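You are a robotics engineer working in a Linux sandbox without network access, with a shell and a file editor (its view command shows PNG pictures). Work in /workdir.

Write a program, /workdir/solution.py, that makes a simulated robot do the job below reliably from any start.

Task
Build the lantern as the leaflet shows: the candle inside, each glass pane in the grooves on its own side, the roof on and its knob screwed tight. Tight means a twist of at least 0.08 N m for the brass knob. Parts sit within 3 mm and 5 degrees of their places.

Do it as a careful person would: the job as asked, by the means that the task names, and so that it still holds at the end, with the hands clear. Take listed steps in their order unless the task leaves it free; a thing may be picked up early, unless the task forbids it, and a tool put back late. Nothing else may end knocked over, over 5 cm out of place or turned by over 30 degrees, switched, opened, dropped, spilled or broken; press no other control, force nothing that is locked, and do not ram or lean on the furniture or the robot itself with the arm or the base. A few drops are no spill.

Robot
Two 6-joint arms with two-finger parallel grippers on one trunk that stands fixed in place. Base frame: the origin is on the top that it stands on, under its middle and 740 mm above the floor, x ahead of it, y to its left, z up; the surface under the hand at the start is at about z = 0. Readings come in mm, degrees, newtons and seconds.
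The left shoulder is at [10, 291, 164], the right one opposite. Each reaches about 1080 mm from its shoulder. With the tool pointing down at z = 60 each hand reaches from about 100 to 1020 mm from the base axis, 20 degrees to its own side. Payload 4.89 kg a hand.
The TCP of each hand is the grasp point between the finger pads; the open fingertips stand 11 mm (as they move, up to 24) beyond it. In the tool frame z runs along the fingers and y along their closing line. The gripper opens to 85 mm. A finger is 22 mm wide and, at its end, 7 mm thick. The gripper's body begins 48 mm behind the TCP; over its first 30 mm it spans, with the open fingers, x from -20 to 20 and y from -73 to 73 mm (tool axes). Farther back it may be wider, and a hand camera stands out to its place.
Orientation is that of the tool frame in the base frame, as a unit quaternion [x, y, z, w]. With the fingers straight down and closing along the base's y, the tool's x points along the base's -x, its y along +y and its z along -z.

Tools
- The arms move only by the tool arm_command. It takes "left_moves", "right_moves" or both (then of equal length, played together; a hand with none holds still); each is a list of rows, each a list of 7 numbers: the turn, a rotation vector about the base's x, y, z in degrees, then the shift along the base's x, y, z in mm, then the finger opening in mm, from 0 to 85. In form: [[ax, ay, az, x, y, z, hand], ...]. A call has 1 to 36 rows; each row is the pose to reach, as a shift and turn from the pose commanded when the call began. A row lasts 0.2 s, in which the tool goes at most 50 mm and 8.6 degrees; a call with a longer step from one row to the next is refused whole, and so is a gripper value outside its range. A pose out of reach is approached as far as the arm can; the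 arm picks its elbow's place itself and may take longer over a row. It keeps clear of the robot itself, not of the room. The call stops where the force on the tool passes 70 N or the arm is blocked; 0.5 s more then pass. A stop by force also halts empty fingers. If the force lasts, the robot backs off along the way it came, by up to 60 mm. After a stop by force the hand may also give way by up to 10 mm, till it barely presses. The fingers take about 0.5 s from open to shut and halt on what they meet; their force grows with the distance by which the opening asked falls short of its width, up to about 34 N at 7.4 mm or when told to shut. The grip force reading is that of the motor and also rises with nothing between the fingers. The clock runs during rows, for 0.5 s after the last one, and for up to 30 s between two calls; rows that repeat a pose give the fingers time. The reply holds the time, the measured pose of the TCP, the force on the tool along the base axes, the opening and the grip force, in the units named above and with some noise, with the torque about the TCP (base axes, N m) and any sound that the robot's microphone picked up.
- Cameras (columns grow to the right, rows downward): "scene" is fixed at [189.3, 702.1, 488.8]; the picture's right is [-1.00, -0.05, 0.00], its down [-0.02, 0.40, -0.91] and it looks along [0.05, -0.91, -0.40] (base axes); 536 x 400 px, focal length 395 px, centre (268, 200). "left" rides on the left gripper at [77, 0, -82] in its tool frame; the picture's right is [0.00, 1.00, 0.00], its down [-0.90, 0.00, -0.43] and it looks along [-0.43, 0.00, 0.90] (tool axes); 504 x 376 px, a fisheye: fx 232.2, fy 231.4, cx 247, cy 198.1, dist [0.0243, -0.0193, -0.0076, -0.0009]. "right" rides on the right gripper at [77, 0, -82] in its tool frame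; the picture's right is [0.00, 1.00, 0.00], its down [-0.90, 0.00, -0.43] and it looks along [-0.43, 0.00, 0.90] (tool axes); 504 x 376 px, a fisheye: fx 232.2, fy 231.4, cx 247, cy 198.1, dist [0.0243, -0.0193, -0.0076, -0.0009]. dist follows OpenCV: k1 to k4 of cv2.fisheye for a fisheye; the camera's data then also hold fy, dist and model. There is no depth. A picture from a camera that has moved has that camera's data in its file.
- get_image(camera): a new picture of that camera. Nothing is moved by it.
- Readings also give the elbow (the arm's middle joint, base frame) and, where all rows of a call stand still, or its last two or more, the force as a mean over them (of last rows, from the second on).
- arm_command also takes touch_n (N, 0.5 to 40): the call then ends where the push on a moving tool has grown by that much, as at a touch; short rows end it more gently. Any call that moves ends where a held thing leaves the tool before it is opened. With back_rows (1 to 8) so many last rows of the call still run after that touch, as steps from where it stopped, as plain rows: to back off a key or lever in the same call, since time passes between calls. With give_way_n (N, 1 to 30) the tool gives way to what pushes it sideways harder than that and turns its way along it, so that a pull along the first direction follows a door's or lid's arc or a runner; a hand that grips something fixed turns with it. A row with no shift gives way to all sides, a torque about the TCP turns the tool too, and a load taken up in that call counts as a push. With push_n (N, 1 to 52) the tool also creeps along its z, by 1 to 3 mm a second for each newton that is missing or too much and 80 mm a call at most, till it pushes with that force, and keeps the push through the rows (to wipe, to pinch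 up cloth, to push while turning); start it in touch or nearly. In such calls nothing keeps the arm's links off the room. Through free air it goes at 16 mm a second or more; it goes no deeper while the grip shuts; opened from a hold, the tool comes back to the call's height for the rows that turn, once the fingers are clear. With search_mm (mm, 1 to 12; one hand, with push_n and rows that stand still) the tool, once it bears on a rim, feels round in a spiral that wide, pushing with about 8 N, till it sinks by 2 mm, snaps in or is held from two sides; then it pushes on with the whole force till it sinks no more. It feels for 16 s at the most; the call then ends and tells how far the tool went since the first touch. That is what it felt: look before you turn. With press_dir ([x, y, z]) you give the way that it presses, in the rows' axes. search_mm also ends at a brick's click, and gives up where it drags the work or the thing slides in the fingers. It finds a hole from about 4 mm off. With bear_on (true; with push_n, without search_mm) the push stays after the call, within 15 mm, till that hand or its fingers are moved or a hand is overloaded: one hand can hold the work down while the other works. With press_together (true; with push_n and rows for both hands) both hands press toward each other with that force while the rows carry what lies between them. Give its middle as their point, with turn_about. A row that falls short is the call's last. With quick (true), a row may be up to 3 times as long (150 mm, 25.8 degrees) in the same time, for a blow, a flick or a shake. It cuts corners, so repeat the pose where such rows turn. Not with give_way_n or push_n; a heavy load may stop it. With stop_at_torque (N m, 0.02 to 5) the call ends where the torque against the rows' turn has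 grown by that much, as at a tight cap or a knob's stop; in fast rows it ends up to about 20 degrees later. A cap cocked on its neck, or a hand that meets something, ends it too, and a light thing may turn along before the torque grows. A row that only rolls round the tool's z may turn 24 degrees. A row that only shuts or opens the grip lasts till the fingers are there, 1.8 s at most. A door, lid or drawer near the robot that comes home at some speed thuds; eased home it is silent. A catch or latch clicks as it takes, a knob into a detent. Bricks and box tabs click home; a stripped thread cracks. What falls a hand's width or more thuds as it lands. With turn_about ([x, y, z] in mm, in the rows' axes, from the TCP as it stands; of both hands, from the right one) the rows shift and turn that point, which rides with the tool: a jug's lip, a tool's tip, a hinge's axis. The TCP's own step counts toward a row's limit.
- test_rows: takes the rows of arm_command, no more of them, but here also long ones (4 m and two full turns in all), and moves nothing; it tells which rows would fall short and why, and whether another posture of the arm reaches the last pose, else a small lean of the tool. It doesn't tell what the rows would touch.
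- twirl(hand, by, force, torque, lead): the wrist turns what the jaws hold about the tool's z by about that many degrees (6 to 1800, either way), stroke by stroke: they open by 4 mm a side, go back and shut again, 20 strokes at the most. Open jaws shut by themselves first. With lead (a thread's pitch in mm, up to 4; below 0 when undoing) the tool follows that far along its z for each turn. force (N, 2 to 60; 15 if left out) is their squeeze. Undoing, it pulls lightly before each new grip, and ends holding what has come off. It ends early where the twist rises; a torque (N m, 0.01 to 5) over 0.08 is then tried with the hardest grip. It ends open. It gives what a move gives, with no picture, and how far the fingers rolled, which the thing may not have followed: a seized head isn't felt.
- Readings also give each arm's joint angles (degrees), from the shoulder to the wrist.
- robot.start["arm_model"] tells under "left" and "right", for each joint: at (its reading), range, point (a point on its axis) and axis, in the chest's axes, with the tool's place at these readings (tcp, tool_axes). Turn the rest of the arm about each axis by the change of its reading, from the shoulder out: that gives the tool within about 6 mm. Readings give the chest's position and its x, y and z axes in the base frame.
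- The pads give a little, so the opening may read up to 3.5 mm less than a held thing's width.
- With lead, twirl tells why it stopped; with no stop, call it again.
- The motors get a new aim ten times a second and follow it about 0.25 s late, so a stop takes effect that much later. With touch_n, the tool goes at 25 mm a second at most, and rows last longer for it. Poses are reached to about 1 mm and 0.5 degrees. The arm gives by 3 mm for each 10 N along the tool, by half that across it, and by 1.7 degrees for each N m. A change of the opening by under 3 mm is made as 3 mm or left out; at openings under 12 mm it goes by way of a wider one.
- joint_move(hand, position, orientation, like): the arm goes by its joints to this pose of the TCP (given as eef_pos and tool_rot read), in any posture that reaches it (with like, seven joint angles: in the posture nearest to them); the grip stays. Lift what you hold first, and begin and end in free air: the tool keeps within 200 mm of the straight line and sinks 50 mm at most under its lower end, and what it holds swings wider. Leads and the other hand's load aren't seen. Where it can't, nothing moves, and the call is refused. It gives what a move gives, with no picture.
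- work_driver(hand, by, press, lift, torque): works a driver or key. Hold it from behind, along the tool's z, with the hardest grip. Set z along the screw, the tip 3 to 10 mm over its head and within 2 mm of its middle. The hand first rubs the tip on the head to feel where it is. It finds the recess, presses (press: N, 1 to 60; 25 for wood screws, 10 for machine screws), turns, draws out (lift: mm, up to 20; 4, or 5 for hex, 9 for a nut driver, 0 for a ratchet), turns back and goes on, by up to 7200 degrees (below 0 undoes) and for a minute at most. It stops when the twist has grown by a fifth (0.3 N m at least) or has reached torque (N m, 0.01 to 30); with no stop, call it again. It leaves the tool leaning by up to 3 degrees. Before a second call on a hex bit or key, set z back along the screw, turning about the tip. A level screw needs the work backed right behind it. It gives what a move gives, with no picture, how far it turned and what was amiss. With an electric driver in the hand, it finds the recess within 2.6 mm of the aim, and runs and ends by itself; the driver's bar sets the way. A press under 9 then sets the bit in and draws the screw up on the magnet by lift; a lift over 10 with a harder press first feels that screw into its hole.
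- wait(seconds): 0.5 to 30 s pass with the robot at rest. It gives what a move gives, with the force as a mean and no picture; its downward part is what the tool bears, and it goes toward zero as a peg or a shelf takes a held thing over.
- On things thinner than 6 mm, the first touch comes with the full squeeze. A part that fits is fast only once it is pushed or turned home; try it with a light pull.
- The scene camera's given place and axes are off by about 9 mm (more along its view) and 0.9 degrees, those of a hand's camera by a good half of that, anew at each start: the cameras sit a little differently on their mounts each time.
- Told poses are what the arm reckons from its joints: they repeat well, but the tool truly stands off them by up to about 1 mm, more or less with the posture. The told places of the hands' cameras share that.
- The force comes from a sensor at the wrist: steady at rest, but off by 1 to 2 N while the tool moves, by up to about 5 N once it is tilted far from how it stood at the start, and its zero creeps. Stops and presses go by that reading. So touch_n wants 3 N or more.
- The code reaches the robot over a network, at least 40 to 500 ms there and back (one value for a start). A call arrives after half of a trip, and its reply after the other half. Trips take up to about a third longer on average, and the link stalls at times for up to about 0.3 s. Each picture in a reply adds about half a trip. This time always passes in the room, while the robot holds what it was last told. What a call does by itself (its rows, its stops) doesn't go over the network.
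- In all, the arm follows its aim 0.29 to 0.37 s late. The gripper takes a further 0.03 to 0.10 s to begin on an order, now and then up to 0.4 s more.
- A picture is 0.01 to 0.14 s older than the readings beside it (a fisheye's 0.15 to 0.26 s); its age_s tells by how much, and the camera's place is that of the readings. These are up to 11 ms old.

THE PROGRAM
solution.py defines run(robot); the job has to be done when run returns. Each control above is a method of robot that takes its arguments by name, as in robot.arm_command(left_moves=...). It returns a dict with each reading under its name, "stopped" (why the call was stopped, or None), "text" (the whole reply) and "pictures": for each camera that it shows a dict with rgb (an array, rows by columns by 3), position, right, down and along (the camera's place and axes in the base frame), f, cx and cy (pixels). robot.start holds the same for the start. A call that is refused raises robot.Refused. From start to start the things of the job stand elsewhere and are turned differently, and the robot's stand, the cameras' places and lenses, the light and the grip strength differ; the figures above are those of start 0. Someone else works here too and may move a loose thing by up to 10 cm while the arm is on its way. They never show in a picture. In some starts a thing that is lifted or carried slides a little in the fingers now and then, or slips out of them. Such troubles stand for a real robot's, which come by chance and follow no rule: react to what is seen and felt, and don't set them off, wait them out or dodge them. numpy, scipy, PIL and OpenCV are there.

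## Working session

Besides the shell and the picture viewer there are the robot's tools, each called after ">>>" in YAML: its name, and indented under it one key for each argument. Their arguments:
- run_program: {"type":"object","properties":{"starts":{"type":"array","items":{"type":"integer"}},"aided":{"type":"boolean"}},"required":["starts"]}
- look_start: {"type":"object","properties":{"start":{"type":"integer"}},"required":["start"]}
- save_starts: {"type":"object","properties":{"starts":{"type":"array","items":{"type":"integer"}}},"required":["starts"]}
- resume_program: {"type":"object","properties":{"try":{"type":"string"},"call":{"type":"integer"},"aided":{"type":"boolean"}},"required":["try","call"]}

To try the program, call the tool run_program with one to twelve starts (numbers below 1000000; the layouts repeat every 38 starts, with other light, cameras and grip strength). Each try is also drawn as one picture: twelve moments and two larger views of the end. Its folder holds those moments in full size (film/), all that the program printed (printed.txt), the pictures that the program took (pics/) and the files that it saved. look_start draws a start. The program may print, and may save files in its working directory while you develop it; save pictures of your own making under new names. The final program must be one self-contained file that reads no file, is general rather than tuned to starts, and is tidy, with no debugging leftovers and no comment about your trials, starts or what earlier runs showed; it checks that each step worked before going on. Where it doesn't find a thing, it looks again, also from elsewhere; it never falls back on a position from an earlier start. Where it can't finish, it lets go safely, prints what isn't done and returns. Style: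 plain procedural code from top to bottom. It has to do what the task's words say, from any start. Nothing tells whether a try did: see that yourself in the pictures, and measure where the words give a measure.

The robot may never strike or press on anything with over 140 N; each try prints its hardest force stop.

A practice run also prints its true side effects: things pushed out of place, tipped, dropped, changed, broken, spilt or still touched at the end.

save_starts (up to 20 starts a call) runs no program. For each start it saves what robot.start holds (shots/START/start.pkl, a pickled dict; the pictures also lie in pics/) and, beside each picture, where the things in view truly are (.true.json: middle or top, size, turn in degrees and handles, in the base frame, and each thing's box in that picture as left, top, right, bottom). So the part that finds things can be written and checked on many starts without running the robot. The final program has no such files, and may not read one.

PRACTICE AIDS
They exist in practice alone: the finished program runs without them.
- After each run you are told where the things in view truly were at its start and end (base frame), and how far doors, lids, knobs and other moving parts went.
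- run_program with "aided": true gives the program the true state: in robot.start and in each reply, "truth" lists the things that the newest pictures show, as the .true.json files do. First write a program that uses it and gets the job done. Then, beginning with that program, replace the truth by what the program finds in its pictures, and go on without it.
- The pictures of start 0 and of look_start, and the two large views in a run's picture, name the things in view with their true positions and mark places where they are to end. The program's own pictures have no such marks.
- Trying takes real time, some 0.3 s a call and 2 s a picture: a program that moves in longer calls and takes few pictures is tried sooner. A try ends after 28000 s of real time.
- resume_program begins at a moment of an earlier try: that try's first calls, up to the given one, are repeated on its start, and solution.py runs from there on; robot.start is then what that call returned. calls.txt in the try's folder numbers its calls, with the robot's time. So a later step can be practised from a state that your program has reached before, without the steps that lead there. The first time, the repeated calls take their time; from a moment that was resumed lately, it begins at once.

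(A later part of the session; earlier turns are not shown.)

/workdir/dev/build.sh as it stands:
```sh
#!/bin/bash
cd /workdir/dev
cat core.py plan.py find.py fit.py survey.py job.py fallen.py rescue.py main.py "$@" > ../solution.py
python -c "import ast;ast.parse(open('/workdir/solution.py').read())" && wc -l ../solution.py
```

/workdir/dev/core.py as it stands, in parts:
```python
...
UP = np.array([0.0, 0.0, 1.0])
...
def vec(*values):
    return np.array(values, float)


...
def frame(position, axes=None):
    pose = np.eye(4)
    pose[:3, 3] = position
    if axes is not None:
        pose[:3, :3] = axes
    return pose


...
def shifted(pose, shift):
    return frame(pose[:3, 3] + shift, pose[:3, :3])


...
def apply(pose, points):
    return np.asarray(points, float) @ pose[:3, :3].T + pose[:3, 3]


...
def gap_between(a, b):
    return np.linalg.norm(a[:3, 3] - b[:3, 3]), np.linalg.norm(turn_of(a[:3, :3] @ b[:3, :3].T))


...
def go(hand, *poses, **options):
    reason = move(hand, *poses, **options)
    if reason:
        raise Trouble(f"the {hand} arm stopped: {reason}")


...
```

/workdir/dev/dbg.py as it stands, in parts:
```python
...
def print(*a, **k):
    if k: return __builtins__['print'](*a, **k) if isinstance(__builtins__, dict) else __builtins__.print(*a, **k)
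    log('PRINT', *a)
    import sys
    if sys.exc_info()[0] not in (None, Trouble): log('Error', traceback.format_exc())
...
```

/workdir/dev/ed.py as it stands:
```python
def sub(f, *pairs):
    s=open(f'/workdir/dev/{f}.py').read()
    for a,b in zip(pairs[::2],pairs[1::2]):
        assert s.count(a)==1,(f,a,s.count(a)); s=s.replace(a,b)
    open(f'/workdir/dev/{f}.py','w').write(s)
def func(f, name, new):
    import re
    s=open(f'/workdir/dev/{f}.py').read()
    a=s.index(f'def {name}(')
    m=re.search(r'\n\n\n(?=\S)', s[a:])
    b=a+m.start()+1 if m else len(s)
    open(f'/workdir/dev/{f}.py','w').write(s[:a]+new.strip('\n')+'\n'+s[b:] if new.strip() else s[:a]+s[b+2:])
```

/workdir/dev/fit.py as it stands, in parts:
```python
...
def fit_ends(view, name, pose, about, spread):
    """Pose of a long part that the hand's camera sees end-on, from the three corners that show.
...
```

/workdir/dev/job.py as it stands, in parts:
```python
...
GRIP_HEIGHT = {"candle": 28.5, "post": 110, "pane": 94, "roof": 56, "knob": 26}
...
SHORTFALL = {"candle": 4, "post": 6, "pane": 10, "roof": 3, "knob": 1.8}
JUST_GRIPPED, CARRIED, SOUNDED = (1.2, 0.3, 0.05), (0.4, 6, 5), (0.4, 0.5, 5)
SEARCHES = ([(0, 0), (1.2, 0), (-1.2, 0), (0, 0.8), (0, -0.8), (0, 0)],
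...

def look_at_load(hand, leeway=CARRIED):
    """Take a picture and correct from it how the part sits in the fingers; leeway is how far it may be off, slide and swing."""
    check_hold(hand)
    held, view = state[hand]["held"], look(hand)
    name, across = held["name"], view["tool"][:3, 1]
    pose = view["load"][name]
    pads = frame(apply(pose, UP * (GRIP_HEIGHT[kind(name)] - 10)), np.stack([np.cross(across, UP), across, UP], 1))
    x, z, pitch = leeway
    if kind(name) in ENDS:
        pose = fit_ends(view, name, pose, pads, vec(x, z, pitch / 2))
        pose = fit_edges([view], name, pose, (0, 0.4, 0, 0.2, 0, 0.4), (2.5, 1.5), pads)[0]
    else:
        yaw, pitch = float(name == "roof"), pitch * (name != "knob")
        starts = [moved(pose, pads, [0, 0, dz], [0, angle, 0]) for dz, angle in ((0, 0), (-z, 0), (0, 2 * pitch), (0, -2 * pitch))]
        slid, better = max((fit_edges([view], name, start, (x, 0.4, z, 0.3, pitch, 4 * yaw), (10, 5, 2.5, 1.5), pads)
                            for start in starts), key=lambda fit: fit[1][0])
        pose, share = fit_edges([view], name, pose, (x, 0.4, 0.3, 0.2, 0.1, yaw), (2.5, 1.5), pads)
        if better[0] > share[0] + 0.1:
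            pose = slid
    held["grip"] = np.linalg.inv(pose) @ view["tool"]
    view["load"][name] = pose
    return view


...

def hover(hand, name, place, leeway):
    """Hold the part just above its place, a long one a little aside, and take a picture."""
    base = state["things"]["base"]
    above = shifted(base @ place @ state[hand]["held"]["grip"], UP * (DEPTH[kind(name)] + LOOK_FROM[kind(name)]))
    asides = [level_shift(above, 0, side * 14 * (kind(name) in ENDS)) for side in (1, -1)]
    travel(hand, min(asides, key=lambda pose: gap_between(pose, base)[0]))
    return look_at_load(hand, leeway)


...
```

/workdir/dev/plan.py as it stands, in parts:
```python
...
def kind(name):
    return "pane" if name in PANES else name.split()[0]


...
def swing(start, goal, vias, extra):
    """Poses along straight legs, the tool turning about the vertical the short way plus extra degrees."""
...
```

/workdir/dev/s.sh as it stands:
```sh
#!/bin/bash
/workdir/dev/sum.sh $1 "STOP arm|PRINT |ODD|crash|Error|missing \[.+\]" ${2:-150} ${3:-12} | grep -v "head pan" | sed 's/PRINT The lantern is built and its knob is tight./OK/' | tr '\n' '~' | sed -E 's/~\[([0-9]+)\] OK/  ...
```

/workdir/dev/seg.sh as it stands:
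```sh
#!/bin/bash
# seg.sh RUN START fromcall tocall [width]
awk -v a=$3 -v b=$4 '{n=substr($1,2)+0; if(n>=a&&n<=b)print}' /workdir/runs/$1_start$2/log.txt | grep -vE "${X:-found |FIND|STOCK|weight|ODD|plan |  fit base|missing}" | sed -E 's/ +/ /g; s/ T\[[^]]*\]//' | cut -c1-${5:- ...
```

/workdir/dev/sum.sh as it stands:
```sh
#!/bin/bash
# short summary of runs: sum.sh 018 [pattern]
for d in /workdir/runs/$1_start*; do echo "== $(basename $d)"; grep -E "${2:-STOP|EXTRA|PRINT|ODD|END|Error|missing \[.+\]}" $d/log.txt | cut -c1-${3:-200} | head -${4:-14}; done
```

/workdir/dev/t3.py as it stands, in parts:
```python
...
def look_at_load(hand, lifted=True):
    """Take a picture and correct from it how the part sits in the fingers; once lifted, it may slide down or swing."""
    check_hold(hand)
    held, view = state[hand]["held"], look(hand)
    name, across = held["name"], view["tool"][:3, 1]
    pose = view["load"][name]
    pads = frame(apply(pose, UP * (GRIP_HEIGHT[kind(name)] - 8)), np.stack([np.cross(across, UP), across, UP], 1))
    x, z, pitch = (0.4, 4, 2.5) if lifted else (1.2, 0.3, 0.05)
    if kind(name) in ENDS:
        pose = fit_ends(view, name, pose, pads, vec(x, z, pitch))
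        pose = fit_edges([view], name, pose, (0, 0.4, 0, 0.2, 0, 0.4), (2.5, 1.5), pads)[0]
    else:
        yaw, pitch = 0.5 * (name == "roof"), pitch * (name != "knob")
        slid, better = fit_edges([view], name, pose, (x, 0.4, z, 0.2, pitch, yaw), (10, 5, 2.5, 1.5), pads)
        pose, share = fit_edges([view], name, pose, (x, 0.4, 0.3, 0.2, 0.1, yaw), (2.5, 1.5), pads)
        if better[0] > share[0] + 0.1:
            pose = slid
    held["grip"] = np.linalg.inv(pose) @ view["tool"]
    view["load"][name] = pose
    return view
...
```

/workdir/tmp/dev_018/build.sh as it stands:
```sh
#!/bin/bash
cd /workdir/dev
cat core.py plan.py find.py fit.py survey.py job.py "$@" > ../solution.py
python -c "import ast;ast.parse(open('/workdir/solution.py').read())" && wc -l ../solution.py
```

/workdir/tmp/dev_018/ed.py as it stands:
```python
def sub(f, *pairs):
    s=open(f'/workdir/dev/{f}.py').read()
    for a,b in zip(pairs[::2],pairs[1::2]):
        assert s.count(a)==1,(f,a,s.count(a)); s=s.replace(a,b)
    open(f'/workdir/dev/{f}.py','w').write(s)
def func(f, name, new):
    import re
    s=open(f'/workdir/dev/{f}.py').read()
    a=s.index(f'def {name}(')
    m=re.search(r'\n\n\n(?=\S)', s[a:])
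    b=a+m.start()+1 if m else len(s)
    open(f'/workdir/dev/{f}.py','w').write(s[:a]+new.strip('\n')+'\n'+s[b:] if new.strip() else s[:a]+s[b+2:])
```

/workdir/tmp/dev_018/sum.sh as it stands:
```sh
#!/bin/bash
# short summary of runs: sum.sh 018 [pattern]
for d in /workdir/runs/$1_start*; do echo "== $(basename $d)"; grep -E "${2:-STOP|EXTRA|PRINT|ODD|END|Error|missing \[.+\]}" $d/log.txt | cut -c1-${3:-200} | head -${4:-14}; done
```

```bash
cd /workdir/dev; python - <<'EOF'
from ed import *
sub('job','''def look_at_load(hand, leeway=CARRIED):
    """Take a picture and correct from it how the part sits in the fingers; leeway is how far it may be off, slide and swing."""
''','''def look_at_load(hand, leeway=CARRIED):
    """Take a picture and correct from it how the part sits in the fingers.

    leeway is how far it may be off their middle, have slid down and have swung; a short part swings more.
    """
''','vec(x, z, pitch / 2)','vec(x, z, pitch)','pitch * (name != "knob")','8 * pitch * (name != "knob")',
'''JUST_GRIPPED, CARRIED, SOUNDED = (1.2, 0.3, 0.05), (0.4, 6, 5), (0.4, 0.5, 5)''',
'''JUST_GRIPPED, CARRIED, JUST_SOUNDED, SOUNDED = (1.2, 0.3, 0.02), (0.4, 6, 0.6), (0.4, 0.5, 1.5), (0.4, 0.5, 0.6)''',
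'''[2, 3])


def hover''','''[2, 3])
    go(hand, shifted(arm["aim"], 60 * UP), step=15)
    look_at_load(hand, JUST_SOUNDED)


def hover''')
EOF
cat > t.py <<'EOF'
from ends2 import *
def ev2(sw):
    E={'post':[],'pane':[]}; out=[]; P=[]
    for run,n,name,v,true in D:
        pose=v['load'][name]; across=v['tool'][:3,1]
        pads = frame(apply(pose, UP * (GRIP_HEIGHT[kind(name)]-10)), np.stack([np.cross(across, UP), across, UP], 1))
        f=fit_ends(v,name,pose,pads,vec(0.4,6,sw)); e=(f-pose)[2,3]-true
        if true>3: continue
        E[kind(name)].append(e); P.append(gap_between(f,pose)[1])
        if abs(e)>4.5: out.append(f'{run[:3]}_{run[9:]}v{n}{name[0]} {true:.0f}>{e+true:.0f}')
    print(sw,{k:(len(e),round(float(np.median(np.abs(e))),2),int((np.abs(e)>3).sum()),int((np.abs(e)>4.5).sum())) for k,e in E.items() if e},out,np.histogram(P,[0,.1,.3,.5,.75,1,1.5,9])[0],flush=True)
ev2(2.5); ev2(0.6)
EOF
PYTHONPATH=.:$PYTHONPATH python t.py; X="found|ODD|fit post" ./seg.sh 055 173 445 456 200
```

```text
2.5 {'post': (199, 0.4, 6, 4), 'pane': (203, 1.14, 22, 10)} ['027_56v78g -15>-1', '027_56v80g -15>0', '027_56v86g -12>0', '027_57v80b 1>-8', '027_65v58y -5>-10', '027_67v58y 1>-5', '027_68v40p -12>-6', '027_68v41p -6>0', '027_70v52r -22>-28', '027_70v53r -23>0', '027_70v54r -23>-8', '027_70v55r -16>0', '052_166v34p -16>-6', '052_166v35p -9>0'] [182 178  24   8   2   4   4]
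0.6 {'post': (199, 0.4, 11, 8), 'pane': (203, 1.14, 22, 9)} ['027_56v78g -15>-2', '027_56v80g -15>0', '027_56v86g -12>0', '027_65v58y -5>-10', '027_67v58y 1>-5', '027_68v40p -12>-6', '027_68v41p -6>0', '027_68v46p -4>1', '027_70v52r -22>-28', '027_70v53r -23>0', '027_70v54r -23>-7', '027_70v55r -16>0', '040_120v29p 0>-6', '051_154v35p -0>-6', '052_163v47p -1>-7', '052_166v34p -16>-6', '052_166v35p -9>0'] [174 202  23   2   1   0   0]
[445] weight -0.1
[449] fit roof v[75] s1.2 q[0.82] d[ 0.11 -0.29 0.05] r[-0.12 -0. -0.35] [ 235.14 -262.42 0.05] y83.55 l[-0.18 0.22] | err [ 0. -1.3 0. ] yaw -0.4 tilt 0
[449] fit roof v[75] s1.2 q[0.81] d[ 0.02 -0.28 0.11] r[-0.12 -0. -0.35] [ 235.12 -262.51 -0.19] y83.55 l[-0.18 0.22] | err [ 0. -1.4 -0.2] yaw -0.4 tilt 0
[449] fit roof v[75] s1.2 q[0.82] d[ 0.05 -0.28 0.04] r[-0.12 -0. -0.36] [ 235.14 -262.41 0.04] y83.54 l[-0.18 0.12] | err [ 0. -1.3 0. ] yaw -0.5 tilt 0
[449] fit roof v[75] s1.2 q[0.83] d[ 0.16 -0.29 0.06] r[-0.12 -0. -0.34] [ 235.15 -262.45 0.06] y83.56 l[-0.17 0.32] | err [ 0.1 -1.3 0.1] yaw -0.4 tilt 0
[449] fit roof v[75] s1.2 q[0.83] d[ 0.12 -0.31 0.05] r[-0.07 -0. -0.33] [ 235.16 -262.41 0.05] y83.57 l[-0.12 0.22] | err [ 0.1 -1.3 0. ] yaw -0.4 tilt 0
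[450] PUT right grip [-0.02 0.24 55.95] y0.53 l[0.16 0.07]
[454] fit roof v[76] s0.4 q[0.9] d[ 0.03 -0.05 -1.94] r[-0.03 -0.09 0.1 ] [ 535.62 -129.94 159.9 ] y154.34 l[ 0.13 -0.15] | err [ 0.7 -0. -2.1] yaw 0.3 tilt 0
[454] fit roof v[76] s0.4 q[0.9] d[ 0.02 -0.06 4.03] r[-0.03 -0.09 0.1 ] [ 535.63 -129.94 159.87] y154.33 l[ 0.13 -0.15] | err [ 0.7 -0. -2.1] yaw 0.3 tilt 0
[454] fit roof v[76] s0.4 q[0.91] d[-8.27 -0.13 -1.24] r[-0.11 9.8 0.12] [ 535.59 -129.92 159.88] y154.34 l[ 0.24 -0.19] | err [ 0.7 -0. -2.1] yaw 0.3 tilt 0
[454] fit roof v[76] s0.4 q[0.9] d[ 8.31 0.02 -1.2 ] r[ 0.04 -9.97 0.09] [ 535.66 -129.95 159.92] y154.34 l[ 0.02 -0.1 ] | err [ 0.7 -0. -2.1] yaw 0.3 tilt 0
[454] fit roof v[76] s0.4 q[0.86] d[ 0.48 0.01 -0.51] r[0.01 0.01 0.05] [ 535.18 -129.8 161.33] y154.29 l[ 0.06 -0.07] | err [ 0.2 0.2 -0.7] yaw 0.3 tilt 0
[454] fit base v[76] s4 q[0.33] d[-0.06 -0.33 0. ] r[0. 0. 0.15] [425.64 -12.97 0. ] y64.55 l[0. 0.] | err [ 0.6 0. -0. ] yaw 0.6 tilt 0
[454] PRINT At the roof: the base is not where it was.
[454] STOCK r t761.8 p[535.6, -130.3, 217.8] F[-0.6, 0.5, -2.1] gap 28.1 roof
```

```bash
cd /workdir; dev/build.sh dbg.py
```

```text
1962 ../solution.py
```

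>>> run_program:
  starts: [171,180,181,182,183,184,185,186,187,188,189,190]
  aided: true

```text
start 171: the program ran to its end; ended at 1148 s after 523 calls; force stops 0; side effects: none; picture: runs/056_start171/film.png
truly, at the start (base frame, mm): lantern base middle [107.0, 167.0, 15.0], turned -1.0 degrees; grooved post middle [324.0, -86.0, 71.0], turned 93.0 degrees; grooved post middle [326.0, -134.0, 71.0], turned -177.0 degrees; grooved post middle [328.0, -182.0, 71.0], turned 93.0 degrees; grooved post middle [331.0, -230.0, 71.0], turned -177.0 degrees; battery candle middle [252.0, 33.0, 17.0], turned 168.0 degrees; glass pane middle [229.0, 267.0, 60.0], turned -89.0 degrees; glass pane middle [348.0, 316.0, 60.0], turned -95.0 degrees; glass pane middle [228.0, 381.0, 60.0], turned -89.0 degrees; glass pane middle [341.0, 202.0, 60.0], turned -95.0 degrees; copper roof middle [88.0, -167.0, 32.0], turned -143.0 degrees; brass knob middle [211.0, 91.0, 13.0], turned 77.0 degrees; lantern leaflet middle [536.0, 75.0, 133.0], turned -82.0 degrees; post holder middle [327.0, -158.0, 11.0], turned -87.0 degrees; pane holder middle [344.0, 259.0, 10.0], turned -95.0 degrees; picture slat middle [365.0, 885.0, 54.0], turned -90.0 degrees
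truly, at the end (base frame, mm): lantern base middle [107.0, 167.0, 15.0], turned -10.0 degrees; grooved post middle [160.0, 203.0, 69.0], turned 170.0 degrees; grooved post middle [55.0, 131.0, 69.0], turned -10.0 degrees; grooved post middle [143.0, 114.0, 69.0], turned 80.0 degrees; grooved post middle [71.0, 219.0, 69.0], turned -100.0 degrees; battery candle middle [107.0, 168.0, 39.0], turned 159.0 degrees; glass pane middle [99.0, 122.0, 76.0], turned -10.0 degrees; glass pane middle [115.0, 211.0, 76.0], turned -10.0 degrees; copper roof middle [107.0, 167.0, 157.0], turned 80.0 degrees; brass knob middle [107.0, 167.0, 191.0], turned 131.0 degrees

start 180: the program ran to its end; ended at 1100 s after 542 calls; force stops 0; side effects: none; picture: runs/056_start180/film.png
truly, at the start (base frame, mm): lantern base middle [319.0, -15.0, 15.0], turned -1.0 degrees; grooved post middle [339.0, -141.0, 71.0], turned 102.0 degrees; grooved post middle [349.0, -188.0, 71.0], turned -168.0 degrees; grooved post middle [359.0, -235.0, 71.0], turned 102.0 degrees; grooved post middle [370.0, -282.0, 71.0], turned -168.0 degrees; battery candle middle [277.0, 123.0, 17.0], turned 23.0 degrees; glass pane middle [243.0, 233.0, 60.0], turned -85.0 degrees; glass pane middle [351.0, 310.0, 60.0], turned -88.0 degrees; glass pane middle [233.0, 346.0, 60.0], turned -85.0 degrees; glass pane middle [358.0, 196.0, 60.0], turned -88.0 degrees; copper roof middle [181.0, -247.0, 32.0], turned -143.0 degrees; brass knob middle [102.0, 0.0, 13.0], turned 112.0 degrees; lantern leaflet middle [538.0, 76.0, 133.0], turned -89.0 degrees; post holder middle [354.0, -212.0, 11.0], turned -78.0 degrees; pane holder middle [355.0, 253.0, 10.0], turned -88.0 degrees
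truly, at the end (base frame, mm): lantern base middle [319.0, -15.0, 15.0], turned -8.0 degrees; grooved post middle [268.0, -54.0, 69.0], turned -7.0 degrees; grooved post middle [358.0, -66.0, 69.0], turned 82.0 degrees; grooved post middle [280.0, 35.0, 69.0], turned -97.0 degrees; glass pane middle [274.0, -9.0, 76.0], turned 83.0 degrees; glass pane middle [313.0, -60.0, 76.0], turned 172.0 degrees; copper roof middle [319.0, -15.0, 157.0], turned -97.0 degrees; brass knob middle [319.0, -15.0, 191.0], turned 19.0 degrees

start 181: the program ran to its end; ended at 939 s after 533 calls; force stops 0; side effects: none; picture: runs/056_start181/film.png
truly, at the start (base frame, mm): lantern base middle [325.0, -51.0, 15.0], turned -73.0 degrees; grooved post middle [340.0, -204.0, 71.0], turned 92.0 degrees; grooved post middle [342.0, -251.0, 71.0], turned -178.0 degrees; grooved post middle [344.0, -299.0, 71.0], turned 92.0 degrees; grooved post middle [346.0, -347.0, 71.0], turned -178.0 degrees; battery candle middle [174.0, -185.0, 17.0], turned 109.0 degrees; glass pane middle [212.0, 174.0, 60.0], turned -85.0 degrees; glass pane middle [337.0, 292.0, 60.0], turned -85.0 degrees; glass pane middle [201.0, 288.0, 60.0], turned -85.0 degrees; glass pane middle [349.0, 178.0, 60.0], turned -85.0 degrees; copper roof middle [135.0, -75.0, 32.0], turned -169.0 degrees; brass knob middle [113.0, 170.0, 13.0], turned -105.0 degrees; lantern leaflet middle [566.0, 20.0, 133.0], turned -102.0 degrees; post holder middle [343.0, -275.0, 11.0], turned -88.0 degrees; pane holder middle [343.0, 235.0, 10.0], turned -85.0 degrees; pane holder middle [205.0, 231.0, 10.0], turned -85.0 degrees
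truly, at the end (base frame, mm): lantern base middle [325.0, -50.0, 15.0], turned -79.0 degrees; grooved post middle [360.0, 3.0, 69.0], turned -169.0 degrees; grooved post middle [378.0, -86.0, 69.0], turned 101.0 degrees; grooved post middle [289.0, -103.0, 69.0], turned 11.0 degrees; grooved post middle [272.0, -14.0, 69.0], turned -79.0 degrees; battery candle middle [325.0, -50.0, 39.0], turned 121.0 degrees; glass pane middle [334.0, -94.0, 76.0], turned 11.0 degrees; glass pane middle [369.0, -41.0, 76.0], turned 101.0 degrees; glass pane middle [316.0, -5.0, 76.0], turned 11.0 degrees; glass pane middle [280.0, -58.0, 76.0], turned 101.0 degrees; copper roof middle [325.0, -50.0, 157.0], turned -78.0 degrees; brass knob middle [325.0, -50.0, 191.0], turned -91.0 degrees

start 182: the program ran to its end; ended at 1331 s after 750 calls; force stops 0; side effects: none; picture: runs/056_start182/film.png
truly, at the start (base frame, mm): lantern base middle [259.0, 38.0, 15.0], turned -73.0 degrees; grooved post middle [414.0, -120.0, 71.0], turned 70.0 degrees; grooved post middle [398.0, -165.0, 71.0], turned 160.0 degrees; grooved post middle [381.0, -210.0, 71.0], turned 70.0 degrees; grooved post middle [365.0, -255.0, 71.0], turned 160.0 degrees; battery candle middle [143.0, -142.0, 17.0], turned -24.0 degrees; glass pane middle [219.0, 213.0, 60.0], turned -89.0 degrees; glass pane middle [395.0, 139.0, 60.0], turned -83.0 degrees; glass pane middle [216.0, 327.0, 60.0], turned -89.0 degrees; glass pane middle [412.0, 26.0, 60.0], turned -83.0 degrees; copper roof middle [202.0, -296.0, 32.0], turned -56.0 degrees; brass knob middle [247.0, -86.0, 13.0], turned -53.0 degrees; lantern leaflet middle [595.0, -42.0, 133.0], turned -87.0 degrees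; post holder middle [389.0, -188.0, 11.0], turned -110.0 degrees; pane holder middle [404.0, 83.0, 10.0], turned -83.0 degrees
truly, at the end (base frame, mm): lantern base middle [259.0, 38.0, 15.0], turned -73.0 degrees; grooved post middle [413.0, -118.0, 65.0], turned 76.0 degrees; grooved post middle [315.0, 8.0, 69.0], turned 107.0 degrees; grooved post middle [229.0, -18.0, 69.0], turned 17.0 degrees; grooved post middle [350.0, 122.0, 165.0], turned -79.0 degrees; battery candle middle [259.0, 38.0, 39.0], turned -7.0 degrees; glass pane middle [219.0, 213.0, 60.0], turned -89.0 degrees; glass pane middle [401.0, 140.0, 60.0], turned -83.0 degrees; glass pane middle [216.0, 327.0, 60.0], turned -89.0 degrees; glass pane middle [413.0, 27.0, 60.0], turned -83.0 degrees; copper roof middle [202.0, -296.0, 32.0], turned -56.0 degrees; brass knob middle [247.0, -86.0, 13.0], turned -53.0 degrees; lantern leaflet middle [597.0, -43.0, 133.0], turned -87.0 degrees; post holder middle [322.0, 114.0, 79.0], turned 12.0 degrees; pane holder middle [405.0, 83.0, 10.0], turned -83.0 degrees

start 183: the program ran to its end; ended at 1155 s after 672 calls; force stops 0; side effects: none; picture: runs/056_start183/film.png
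truly, at the start (base frame, mm): lantern base middle [180.0, 137.0, 15.0], turned 170.0 degrees; grooved post middle [370.0, -81.0, 71.0], turned 106.0 degrees; grooved post middle [382.0, -127.0, 71.0], turned -164.0 degrees; grooved post middle [395.0, -173.0, 71.0], turned 106.0 degrees; grooved post middle [408.0, -219.0, 71.0], turned -164.0 degrees; battery candle middle [251.0, -18.0, 17.0], turned -118.0 degrees; glass pane middle [248.0, 314.0, 60.0], turned -89.0 degrees; glass pane middle [382.0, 392.0, 60.0], turned -112.0 degrees; glass pane middle [246.0, 428.0, 60.0], turned -89.0 degrees; glass pane middle [341.0, 285.0, 60.0], turned -112.0 degrees; copper roof middle [169.0, -218.0, 32.0], turned 24.0 degrees; brass knob middle [370.0, 193.0, 13.0], turned -44.0 degrees; lantern leaflet middle [626.0, 25.0, 133.0], turned -102.0 degrees; post holder middle [389.0, -150.0, 11.0], turned -74.0 degrees; picture slat middle [415.0, 885.0, 54.0], turned -90.0 degrees; pane holder middle [362.0, 338.0, 10.0], turned -112.0 degrees
truly, at the end (base frame, mm): lantern base middle [181.0, 137.0, 15.0], turned 170.0 degrees; grooved post middle [129.0, 100.0, 69.0], turned -9.0 degrees; grooved post middle [218.0, 85.0, 69.0], turned 81.0 degrees; glass pane middle [173.0, 92.0, 76.0], turned 170.0 degrees; copper roof middle [181.0, 137.0, 157.0], turned -9.0 degrees; brass knob middle [181.0, 137.0, 191.0], turned -22.0 degrees

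start 184: the program ran to its end; ended at 1142 s after 600 calls; force stops 0; side effects: none; picture: runs/056_start184/film.png
truly, at the start (base frame, mm): lantern base middle [169.0, 48.0, 15.0], turned -131.0 degrees; grooved post middle [384.0, -113.0, 71.0], turned 90.0 degrees; grooved post middle [384.0, -161.0, 71.0], turned -180.0 degrees; grooved post middle [384.0, -209.0, 71.0], turned 90.0 degrees; grooved post middle [385.0, -257.0, 71.0], turned -180.0 degrees; battery candle middle [399.0, 60.0, 17.0], turned 86.0 degrees; glass pane middle [209.0, 297.0, 60.0], turned -109.0 degrees; glass pane middle [367.0, 375.0, 60.0], turned -64.0 degrees; glass pane middle [247.0, 405.0, 60.0], turned -109.0 degrees; glass pane middle [420.0, 274.0, 60.0], turned -64.0 degrees; copper roof middle [208.0, -136.0, 32.0], turned -124.0 degrees; brass knob middle [229.0, -262.0, 13.0], turned -51.0 degrees; lantern leaflet middle [620.0, 162.0, 133.0], turned -95.0 degrees; post holder middle [384.0, -185.0, 11.0], turned -90.0 degrees; pane holder middle [393.0, 324.0, 10.0], turned -64.0 degrees
truly, at the end (base frame, mm): lantern base middle [170.0, 47.0, 15.0], turned -137.0 degrees; grooved post middle [171.0, 111.0, 69.0], turned -137.0 degrees; grooved post middle [233.0, 45.0, 69.0], turned 134.0 degrees; grooved post middle [106.0, 48.0, 69.0], turned -46.0 degrees; glass pane middle [202.0, 78.0, 76.0], turned -46.0 degrees; glass pane middle [138.0, 79.0, 76.0], turned -136.0 degrees; glass pane middle [137.0, 15.0, 76.0], turned 134.0 degrees; copper roof middle [170.0, 47.0, 157.0], turned -136.0 degrees; brass knob middle [170.0, 47.0, 191.0], turned -49.0 degrees

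start 185: the program ran to its end; ended at 1199 s after 527 calls; force stops 0; side effects: none; picture: runs/056_start185/film.png
truly, at the start (base frame, mm): lantern base middle [173.0, 125.0, 15.0], turned 157.0 degrees; grooved post middle [289.0, -77.0, 71.0], turned 89.0 degrees; grooved post middle [288.0, -125.0, 71.0], turned 179.0 degrees; grooved post middle [287.0, -173.0, 71.0], turned 89.0 degrees; grooved post middle [286.0, -221.0, 71.0], turned 179.0 degrees; battery candle middle [373.0, -188.0, 17.0], turned -176.0 degrees; glass pane middle [208.0, 297.0, 60.0], turned -81.0 degrees; glass pane middle [372.0, 296.0, 60.0], turned -86.0 degrees; glass pane middle [191.0, 410.0, 60.0], turned -81.0 degrees; glass pane middle [383.0, 182.0, 60.0], turned -86.0 degrees; copper roof middle [155.0, -71.0, 32.0], turned -20.0 degrees; brass knob middle [285.0, 24.0, 13.0], turned 63.0 degrees; lantern leaflet middle [556.0, 175.0, 133.0], turned -88.0 degrees; pane holder middle [377.0, 239.0, 10.0], turned -86.0 degrees; post holder middle [287.0, -149.0, 11.0], turned -91.0 degrees
truly, at the end (base frame, mm): lantern base middle [173.0, 125.0, 15.0], turned 157.0 degrees; grooved post middle [196.0, 66.0, 69.0], turned 68.0 degrees; grooved post middle [148.0, 184.0, 69.0], turned -113.0 degrees; grooved post middle [113.0, 101.0, 69.0], turned -23.0 degrees; grooved post middle [231.0, 149.0, 69.0], turned 158.0 degrees; battery candle middle [172.0, 125.0, 39.0], turned 128.0 degrees; glass pane middle [214.0, 107.0, 76.0], turned 67.0 degrees; glass pane middle [189.0, 166.0, 76.0], turned 157.0 degrees; glass pane middle [131.0, 142.0, 76.0], turned -113.0 degrees; glass pane middle [154.0, 83.0, 76.0], turned 157.0 degrees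; copper roof middle [172.0, 125.0, 157.0], turned 68.0 degrees; brass knob middle [172.0, 125.0, 191.0], turned 11.0 degrees

start 186: the program ran to its end; ended at 1057 s after 580 calls; force stops 0; side effects: none; picture: runs/056_start186/film.png
truly, at the start (base frame, mm): lantern base middle [419.0, -158.0, 15.0], turned 179.0 degrees; grooved post middle [363.0, -263.0, 71.0], turned 91.0 degrees; grooved post middle [364.0, -311.0, 71.0], turned -179.0 degrees; grooved post middle [365.0, -359.0, 71.0], turned 91.0 degrees; grooved post middle [366.0, -407.0, 71.0], turned -179.0 degrees; battery candle middle [259.0, -531.0, 17.0], turned -38.0 degrees; glass pane middle [112.0, 19.0, 60.0], turned -98.0 degrees; glass pane middle [238.0, 94.0, 60.0], turned -63.0 degrees; glass pane middle [128.0, 132.0, 60.0], turned -98.0 degrees; glass pane middle [293.0, -6.0, 60.0], turned -63.0 degrees; copper roof middle [244.0, -286.0, 32.0], turned 88.0 degrees; brass knob middle [182.0, -147.0, 13.0], turned -17.0 degrees; lantern leaflet middle [632.0, -114.0, 133.0], turned -82.0 degrees; pane holder middle [265.0, 44.0, 10.0], turned -63.0 degrees; post holder middle [364.0, -335.0, 11.0], turned -89.0 degrees; pane holder middle [119.0, 76.0, 10.0], turned -98.0 degrees
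truly, at the end (base frame, mm): lantern base middle [416.0, -159.0, 15.0], turned 167.0 degrees; grooved post middle [362.0, -193.0, 69.0], turned -13.0 degrees; grooved post middle [382.0, -105.0, 69.0], turned -103.0 degrees; grooved post middle [449.0, -213.0, 69.0], turned 78.0 degrees; glass pane middle [371.0, -149.0, 76.0], turned -103.0 degrees; glass pane middle [405.0, -203.0, 76.0], turned 167.0 degrees; copper roof middle [415.0, -159.0, 157.0], turned 168.0 degrees; brass knob middle [415.0, -159.0, 191.0], turned 7.0 degrees

start 187: the program ran to its end; ended at 1090 s after 538 calls; force stops 0; side effects: none; picture: runs/056_start187/film.png
truly, at the start (base frame, mm): lantern base middle [398.0, -132.0, 15.0], turned -163.0 degrees; grooved post middle [446.0, -306.0, 71.0], turned 78.0 degrees; grooved post middle [436.0, -353.0, 71.0], turned 168.0 degrees; grooved post middle [427.0, -400.0, 71.0], turned 78.0 degrees; grooved post middle [417.0, -447.0, 71.0], turned 168.0 degrees; battery candle middle [237.0, -97.0, 17.0], turned 146.0 degrees; glass pane middle [169.0, 36.0, 60.0], turned -73.0 degrees; glass pane middle [348.0, 135.0, 60.0], turned -109.0 degrees; glass pane middle [137.0, 145.0, 60.0], turned -73.0 degrees; glass pane middle [313.0, 27.0, 60.0], turned -109.0 degrees; copper roof middle [259.0, -460.0, 32.0], turned 58.0 degrees; brass knob middle [246.0, -318.0, 13.0], turned 167.0 degrees; lantern leaflet middle [617.0, -56.0, 133.0], turned -90.0 degrees; post holder middle [432.0, -377.0, 11.0], turned -102.0 degrees; pane holder middle [331.0, 81.0, 10.0], turned -109.0 degrees
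truly, at the end (base frame, mm): lantern base middle [398.0, -131.0, 15.0], turned -171.0 degrees; grooved post middle [360.0, -183.0, 69.0], turned 9.0 degrees; grooved post middle [347.0, -94.0, 69.0], turned -81.0 degrees; glass pane middle [353.0, -138.0, 76.0], turned 99.0 degrees; copper roof middle [398.0, -131.0, 157.0], turned 9.0 degrees; brass knob middle [398.0, -131.0, 191.0], turned -180.0 degrees

start 188: the program ran to its end; ended at 1198 s after 550 calls; force stops 0; side effects: none; picture: runs/056_start188/film.png
truly, at the start (base frame, mm): lantern base middle [348.0, -36.0, 15.0], turned -104.0 degrees; grooved post middle [361.0, -176.0, 71.0], turned 104.0 degrees; grooved post middle [372.0, -222.0, 71.0], turned -166.0 degrees; grooved post middle [384.0, -269.0, 71.0], turned 104.0 degrees; grooved post middle [395.0, -316.0, 71.0], turned -166.0 degrees; battery candle middle [154.0, 12.0, 17.0], turned -99.0 degrees; glass pane middle [256.0, 174.0, 60.0], turned -96.0 degrees; glass pane middle [413.0, 256.0, 60.0], turned -115.0 degrees; glass pane middle [267.0, 287.0, 60.0], turned -96.0 degrees; glass pane middle [366.0, 152.0, 60.0], turned -115.0 degrees; copper roof middle [187.0, -224.0, 32.0], turned 176.0 degrees; brass knob middle [224.0, 43.0, 13.0], turned -108.0 degrees; lantern leaflet middle [622.0, 16.0, 133.0], turned -96.0 degrees; pane holder middle [389.0, 204.0, 10.0], turned -115.0 degrees; post holder middle [378.0, -246.0, 11.0], turned -76.0 degrees; pane holder middle [260.0, 231.0, 10.0], turned -96.0 degrees
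truly, at the end (base frame, mm): lantern base middle [347.0, -38.0, 15.0], turned -105.0 degrees; grooved post middle [315.0, 17.0, 69.0], turned -104.0 degrees; grooved post middle [293.0, -70.0, 69.0], turned -15.0 degrees; glass pane middle [304.0, -27.0, 76.0], turned 76.0 degrees; glass pane middle [336.0, -82.0, 76.0], turned 166.0 degrees; copper roof middle [348.0, -38.0, 157.0], turned 166.0 degrees; brass knob middle [348.0, -38.0, 191.0], turned -87.0 degrees

start 189: the program ran to its end; ended at 1253 s after 661 calls; force stops 0; side effects: none; picture: runs/056_start189/film.png
truly, at the start (base frame, mm): lantern base middle [178.0, -63.0, 15.0], turned 35.0 degrees; grooved post middle [347.0, -101.0, 71.0], turned 99.0 degrees; grooved post middle [355.0, -149.0, 71.0], turned -171.0 degrees; grooved post middle [363.0, -196.0, 71.0], turned 99.0 degrees; grooved post middle [370.0, -243.0, 71.0], turned -171.0 degrees; battery candle middle [142.0, 129.0, 17.0], turned -63.0 degrees; glass pane middle [264.0, 94.0, 60.0], turned -85.0 degrees; glass pane middle [396.0, 244.0, 60.0], turned -94.0 degrees; glass pane middle [253.0, 207.0, 60.0], turned -85.0 degrees; glass pane middle [391.0, 130.0, 60.0], turned -94.0 degrees; copper roof middle [91.0, -248.0, 32.0], turned 151.0 degrees; brass knob middle [487.0, -381.0, 13.0], turned -85.0 degrees; lantern leaflet middle [603.0, -104.0, 133.0], turned -72.0 degrees; pane holder middle [393.0, 187.0, 10.0], turned -94.0 degrees; post holder middle [359.0, -172.0, 11.0], turned -81.0 degrees; pane holder middle [257.0, 150.0, 10.0], turned -85.0 degrees
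truly, at the end (base frame, mm): lantern base middle [178.0, -63.0, 15.0], turned 35.0 degrees; grooved post middle [241.0, -74.0, 69.0], turned 125.0 degrees; grooved post middle [115.0, -52.0, 69.0], turned -55.0 degrees; grooved post middle [167.0, -125.0, 69.0], turned 36.0 degrees; grooved post middle [189.0, 0.0, 69.0], turned -145.0 degrees; battery candle middle [178.0, -64.0, 39.0], turned -23.0 degrees; glass pane middle [204.0, -100.0, 76.0], turned 35.0 degrees; glass pane middle [215.0, -37.0, 76.0], turned 125.0 degrees; glass pane middle [152.0, -26.0, 76.0], turned 35.0 degrees; glass pane middle [141.0, -88.0, 76.0], turned 125.0 degrees; copper roof middle [178.0, -63.0, 157.0], turned -144.0 degrees; brass knob middle [178.0, -63.0, 191.0], turned -49.0 degrees

start 190: the program ran to its end; ended at 1034 s after 516 calls; force stops 0; side effects: none; picture: runs/056_start190/film.png
truly, at the start (base frame, mm): lantern base middle [328.0, -80.0, 15.0], turned -77.0 degrees; grooved post middle [401.0, -240.0, 71.0], turned 82.0 degrees; grooved post middle [394.0, -288.0, 71.0], turned 172.0 degrees; grooved post middle [387.0, -335.0, 71.0], turned 82.0 degrees; grooved post middle [380.0, -383.0, 71.0], turned 172.0 degrees; battery candle middle [198.0, -81.0, 17.0], turned 166.0 degrees; glass pane middle [130.0, 69.0, 60.0], turned -91.0 degrees; glass pane middle [255.0, 194.0, 60.0], turned -75.0 degrees; glass pane middle [132.0, 183.0, 60.0], turned -91.0 degrees; glass pane middle [287.0, 85.0, 60.0], turned -75.0 degrees; copper roof middle [213.0, -368.0, 32.0], turned -139.0 degrees; brass knob middle [397.0, -447.0, 13.0], turned 119.0 degrees; post holder middle [390.0, -312.0, 11.0], turned -98.0 degrees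; lantern leaflet middle [601.0, -19.0, 133.0], turned -98.0 degrees; pane holder middle [271.0, 140.0, 10.0], turned -75.0 degrees
truly, at the end (base frame, mm): lantern base middle [330.0, -79.0, 15.0], turned -82.0 degrees; grooved post middle [292.0, -130.0, 69.0], turned 9.0 degrees; grooved post middle [279.0, -42.0, 69.0], turned -81.0 degrees; glass pane middle [323.0, -35.0, 76.0], turned 8.0 degrees; glass pane middle [285.0, -86.0, 76.0], turned -81.0 degrees; copper roof middle [330.0, -80.0, 157.0], turned -81.0 degrees; brass knob middle [330.0, -80.0, 191.0], turned 131.0 degrees
```

```bash
cd /workdir; dev/s.sh 056 170 8 | grep -v "ODD\|STOP arm_command stopped in row .* the held"; grep -A1 SOUND runs/056_*/log.txt | cut -c10-90 | grep -v "^$"; grep -A3 "sounded" runs/056_*/log.txt | grep ends | cut -c10-150; grep -c peck runs/056_*/log.txt | tr '\n' ' ' | sed 's/runs.056_start//g; s/.log.txt//g'
```

```text
== 056_start171 OK@523
== 056_start180 OK@542
== 056_start181 OK@533
== 056_start182
[243] PRINT At the post 3: the post 3 does not go in.
[260] missing ['post 3', 'post 4', 'yellow']
[292] PRINT At the post 3: the post 3 does not go in.
[309] missing ['post 3', 'post 4', 'yellow', 'leaflet']
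[341] PRINT At the post 3: the post 3 does not go in.
== 056_start183 OK@672
== 056_start184
[501] PRINT At the knob: the knob is not where it was. OK@600
== 056_start185 OK@527
== 056_start186
[436] PRINT At the roof: the roof is not where it was. OK@580
== 056_start187 OK@538
== 056_start188 OK@550
== 056_start189
[76] PRINT At the candle: the candle is not where it was.
[117] PRINT At the candle: the right arm stopped: it fell short. OK@661
== 056_start190 OK@516
start180/log.txt:[123] SOUND [ -0.42   1.18 118.6 ] y90.05 l[-0.13 -0.16]
start180/log.txt-[130]   ends post 1 v30 d[-0.1  0. ] pitch -0.1 | err [ 0.   0.5
start182/log.txt:[207] SOUND [ -0.37  -0.4  132.4 ] y90.13 l[ 0.01 -0.2 ]
start182/log.txt-[214]   ends post 3 v42 d[ 0.3 -0. ] pitch -3.7 | err [ -0.8   0
start182/log.txt:[229] SOUND [ -0.27  -1.46 123.95] y90.06 l[-0.12  3.7 ]
start182/log.txt-[236]   ends post 3 v46 d[-0. -0.] pitch 1.9 | err [-0.1 -0.2  0
start182/log.txt:[279] SOUND [ -0.32  -1.28 110.27] y90.01 l[-0.04  1.22]
start182/log.txt-[285]   ends post 3 v56 d[0.3 0. ] pitch -0.0 | err [ 0.3 -0.5 -
start182/log.txt:[328] SOUND [ -0.25  -0.91 110.52] y90.09 l[-0.07  0.77]
start182/log.txt-[334]   ends post 3 v66 d[0. 0.] pitch 1.6 | err [ 0.4 -1.9 -8.9
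start183/log.txt:[193] SOUND [ -0.51   0.99 110.91] y90.09 l[-0.01  0.16]
start183/log.txt-[199]   ends post 1 v32 d[0.1 0. ] pitch 0.0 | err [ 0.6  0.6 -0
start183/log.txt:[364] SOUND [  0.68  -0.02 117.3 ] y-89.93 l[-0.22 -0.26]
start183/log.txt-[370]   ends post 4 v52 d[0. 0.] pitch 0.0 | err [ 0.9  0.2 -0.6
start184/log.txt:[214] SOUND [ -0.36   0.44 118.2 ] y90.09 l[-0.07 -0.18]
start184/log.txt-[221]   ends post 3 v42 d[-0.1  0. ] pitch -0.0 | err [0.5 1.  0
start186/log.txt:[267] SOUND [-0.89 -0.36 98.01] y0.73 l[ 0.09 -0.32]
start186/log.txt-[273]   ends red v54 d[0.4 0. ] pitch -0.3 | err [ 1.1 -0.2  0. 
start186/log.txt:[362] SOUND [  0.49  -0.32 113.58] y179.83 l[-0.    0.08]
start186/log.txt-[368]   ends green v68 d[ 0.1 -0. ] pitch -0.3 | err [0.2 0.7 0.
start187/log.txt:[200] SOUND [ -0.01   0.97 114.41] y90.01 l[-0.18  0.31]
start187/log.txt-[206]   ends post 3 v42 d[0. 0.] pitch -0.1 | err [-0.2  0.  -0.
start187/log.txt:[371] SOUND [-1.14  0.49 98.22] y0.05 l[ 0.18 -0.03]
start187/log.txt-[377]   ends green v68 d[0.4 0.1] pitch -0.1 | err [-0.1  0.6  0
start188/log.txt:[369] SOUND [ -1.41   0.74 103.27] y-0.13 l[ 0.05 -0.31]
start188/log.txt-[375]   ends green v66 d[ 0.3 -0. ] pitch -0.1 | err [-0.3  0.9 
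start180/log.txt-[134]   ends post 1 v31 d[-0.3  0. ] pitch 0.1 | err [0.6 0.9 0.1] yaw 0.6 tilt 0
start182/log.txt-[218]   ends post 3 v43 d[0.1 0. ] pitch -0.2 | err [ -0.6   0.5 -13.9] yaw 0.2 tilt 3
start182/log.txt-[240]   ends post 3 v47 d[-0.1  0. ] pitch 0.2 | err [ 0.1 -0.3 -0.4] yaw -0.2 tilt 2
start182/log.txt-[289]   ends post 3 v57 d[0.1 0. ] pitch 0.0 | err [ 0.5 -0.2  0.2] yaw 0.3 tilt 1
start182/log.txt-[338]   ends post 3 v67 d[-0.1  0. ] pitch 0.0 | err [ 0.7 -2.3 -9.1] yaw -0.2 tilt 1
start183/log.txt-[203]   ends post 1 v33 d[-0.3  0. ] pitch 0.2 | err [ 0.4  0.3 -0.1] yaw 0.1 tilt 0
start183/log.txt-[374]   ends post 4 v53 d[0. 0.] pitch 0.0 | err [-0.2  0.3 -0.2] yaw 0.0 tilt 0
start184/log.txt-[225]   ends post 3 v43 d[0.1 0. ] pitch -0.1 | err [-0.2  0.5  0.3] yaw 0.2 tilt 0
start186/log.txt-[277]   ends red v55 d[-0.  0.] pitch 0.0 | err [0.9 0.8 0.1] yaw -0.8 tilt 1
start186/log.txt-[372]   ends green v69 d[0. 0.] pitch -0.0 | err [-0.4  0.6 -0.4] yaw -0.3 tilt 0
start187/log.txt-[210]   ends post 3 v43 d[-0.  0.] pitch -0.0 | err [-0.  -0.2  0.1] yaw -0.2 tilt 1
start187/log.txt-[381]   ends green v69 d[-0. -0.] pitch 0.2 | err [-0.4  0.4  0.6] yaw 0.0 tilt 0
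start188/log.txt-[379]   ends green v67 d[-0.  0.] pitch -0.0 | err [-0.8 -0.2 -0.3] yaw -0.3 tilt 0
171:11 180:11 181:11 182:3 183:23 184:12 185:11 186:11 187:11 188:11 189:13 190:11 
```

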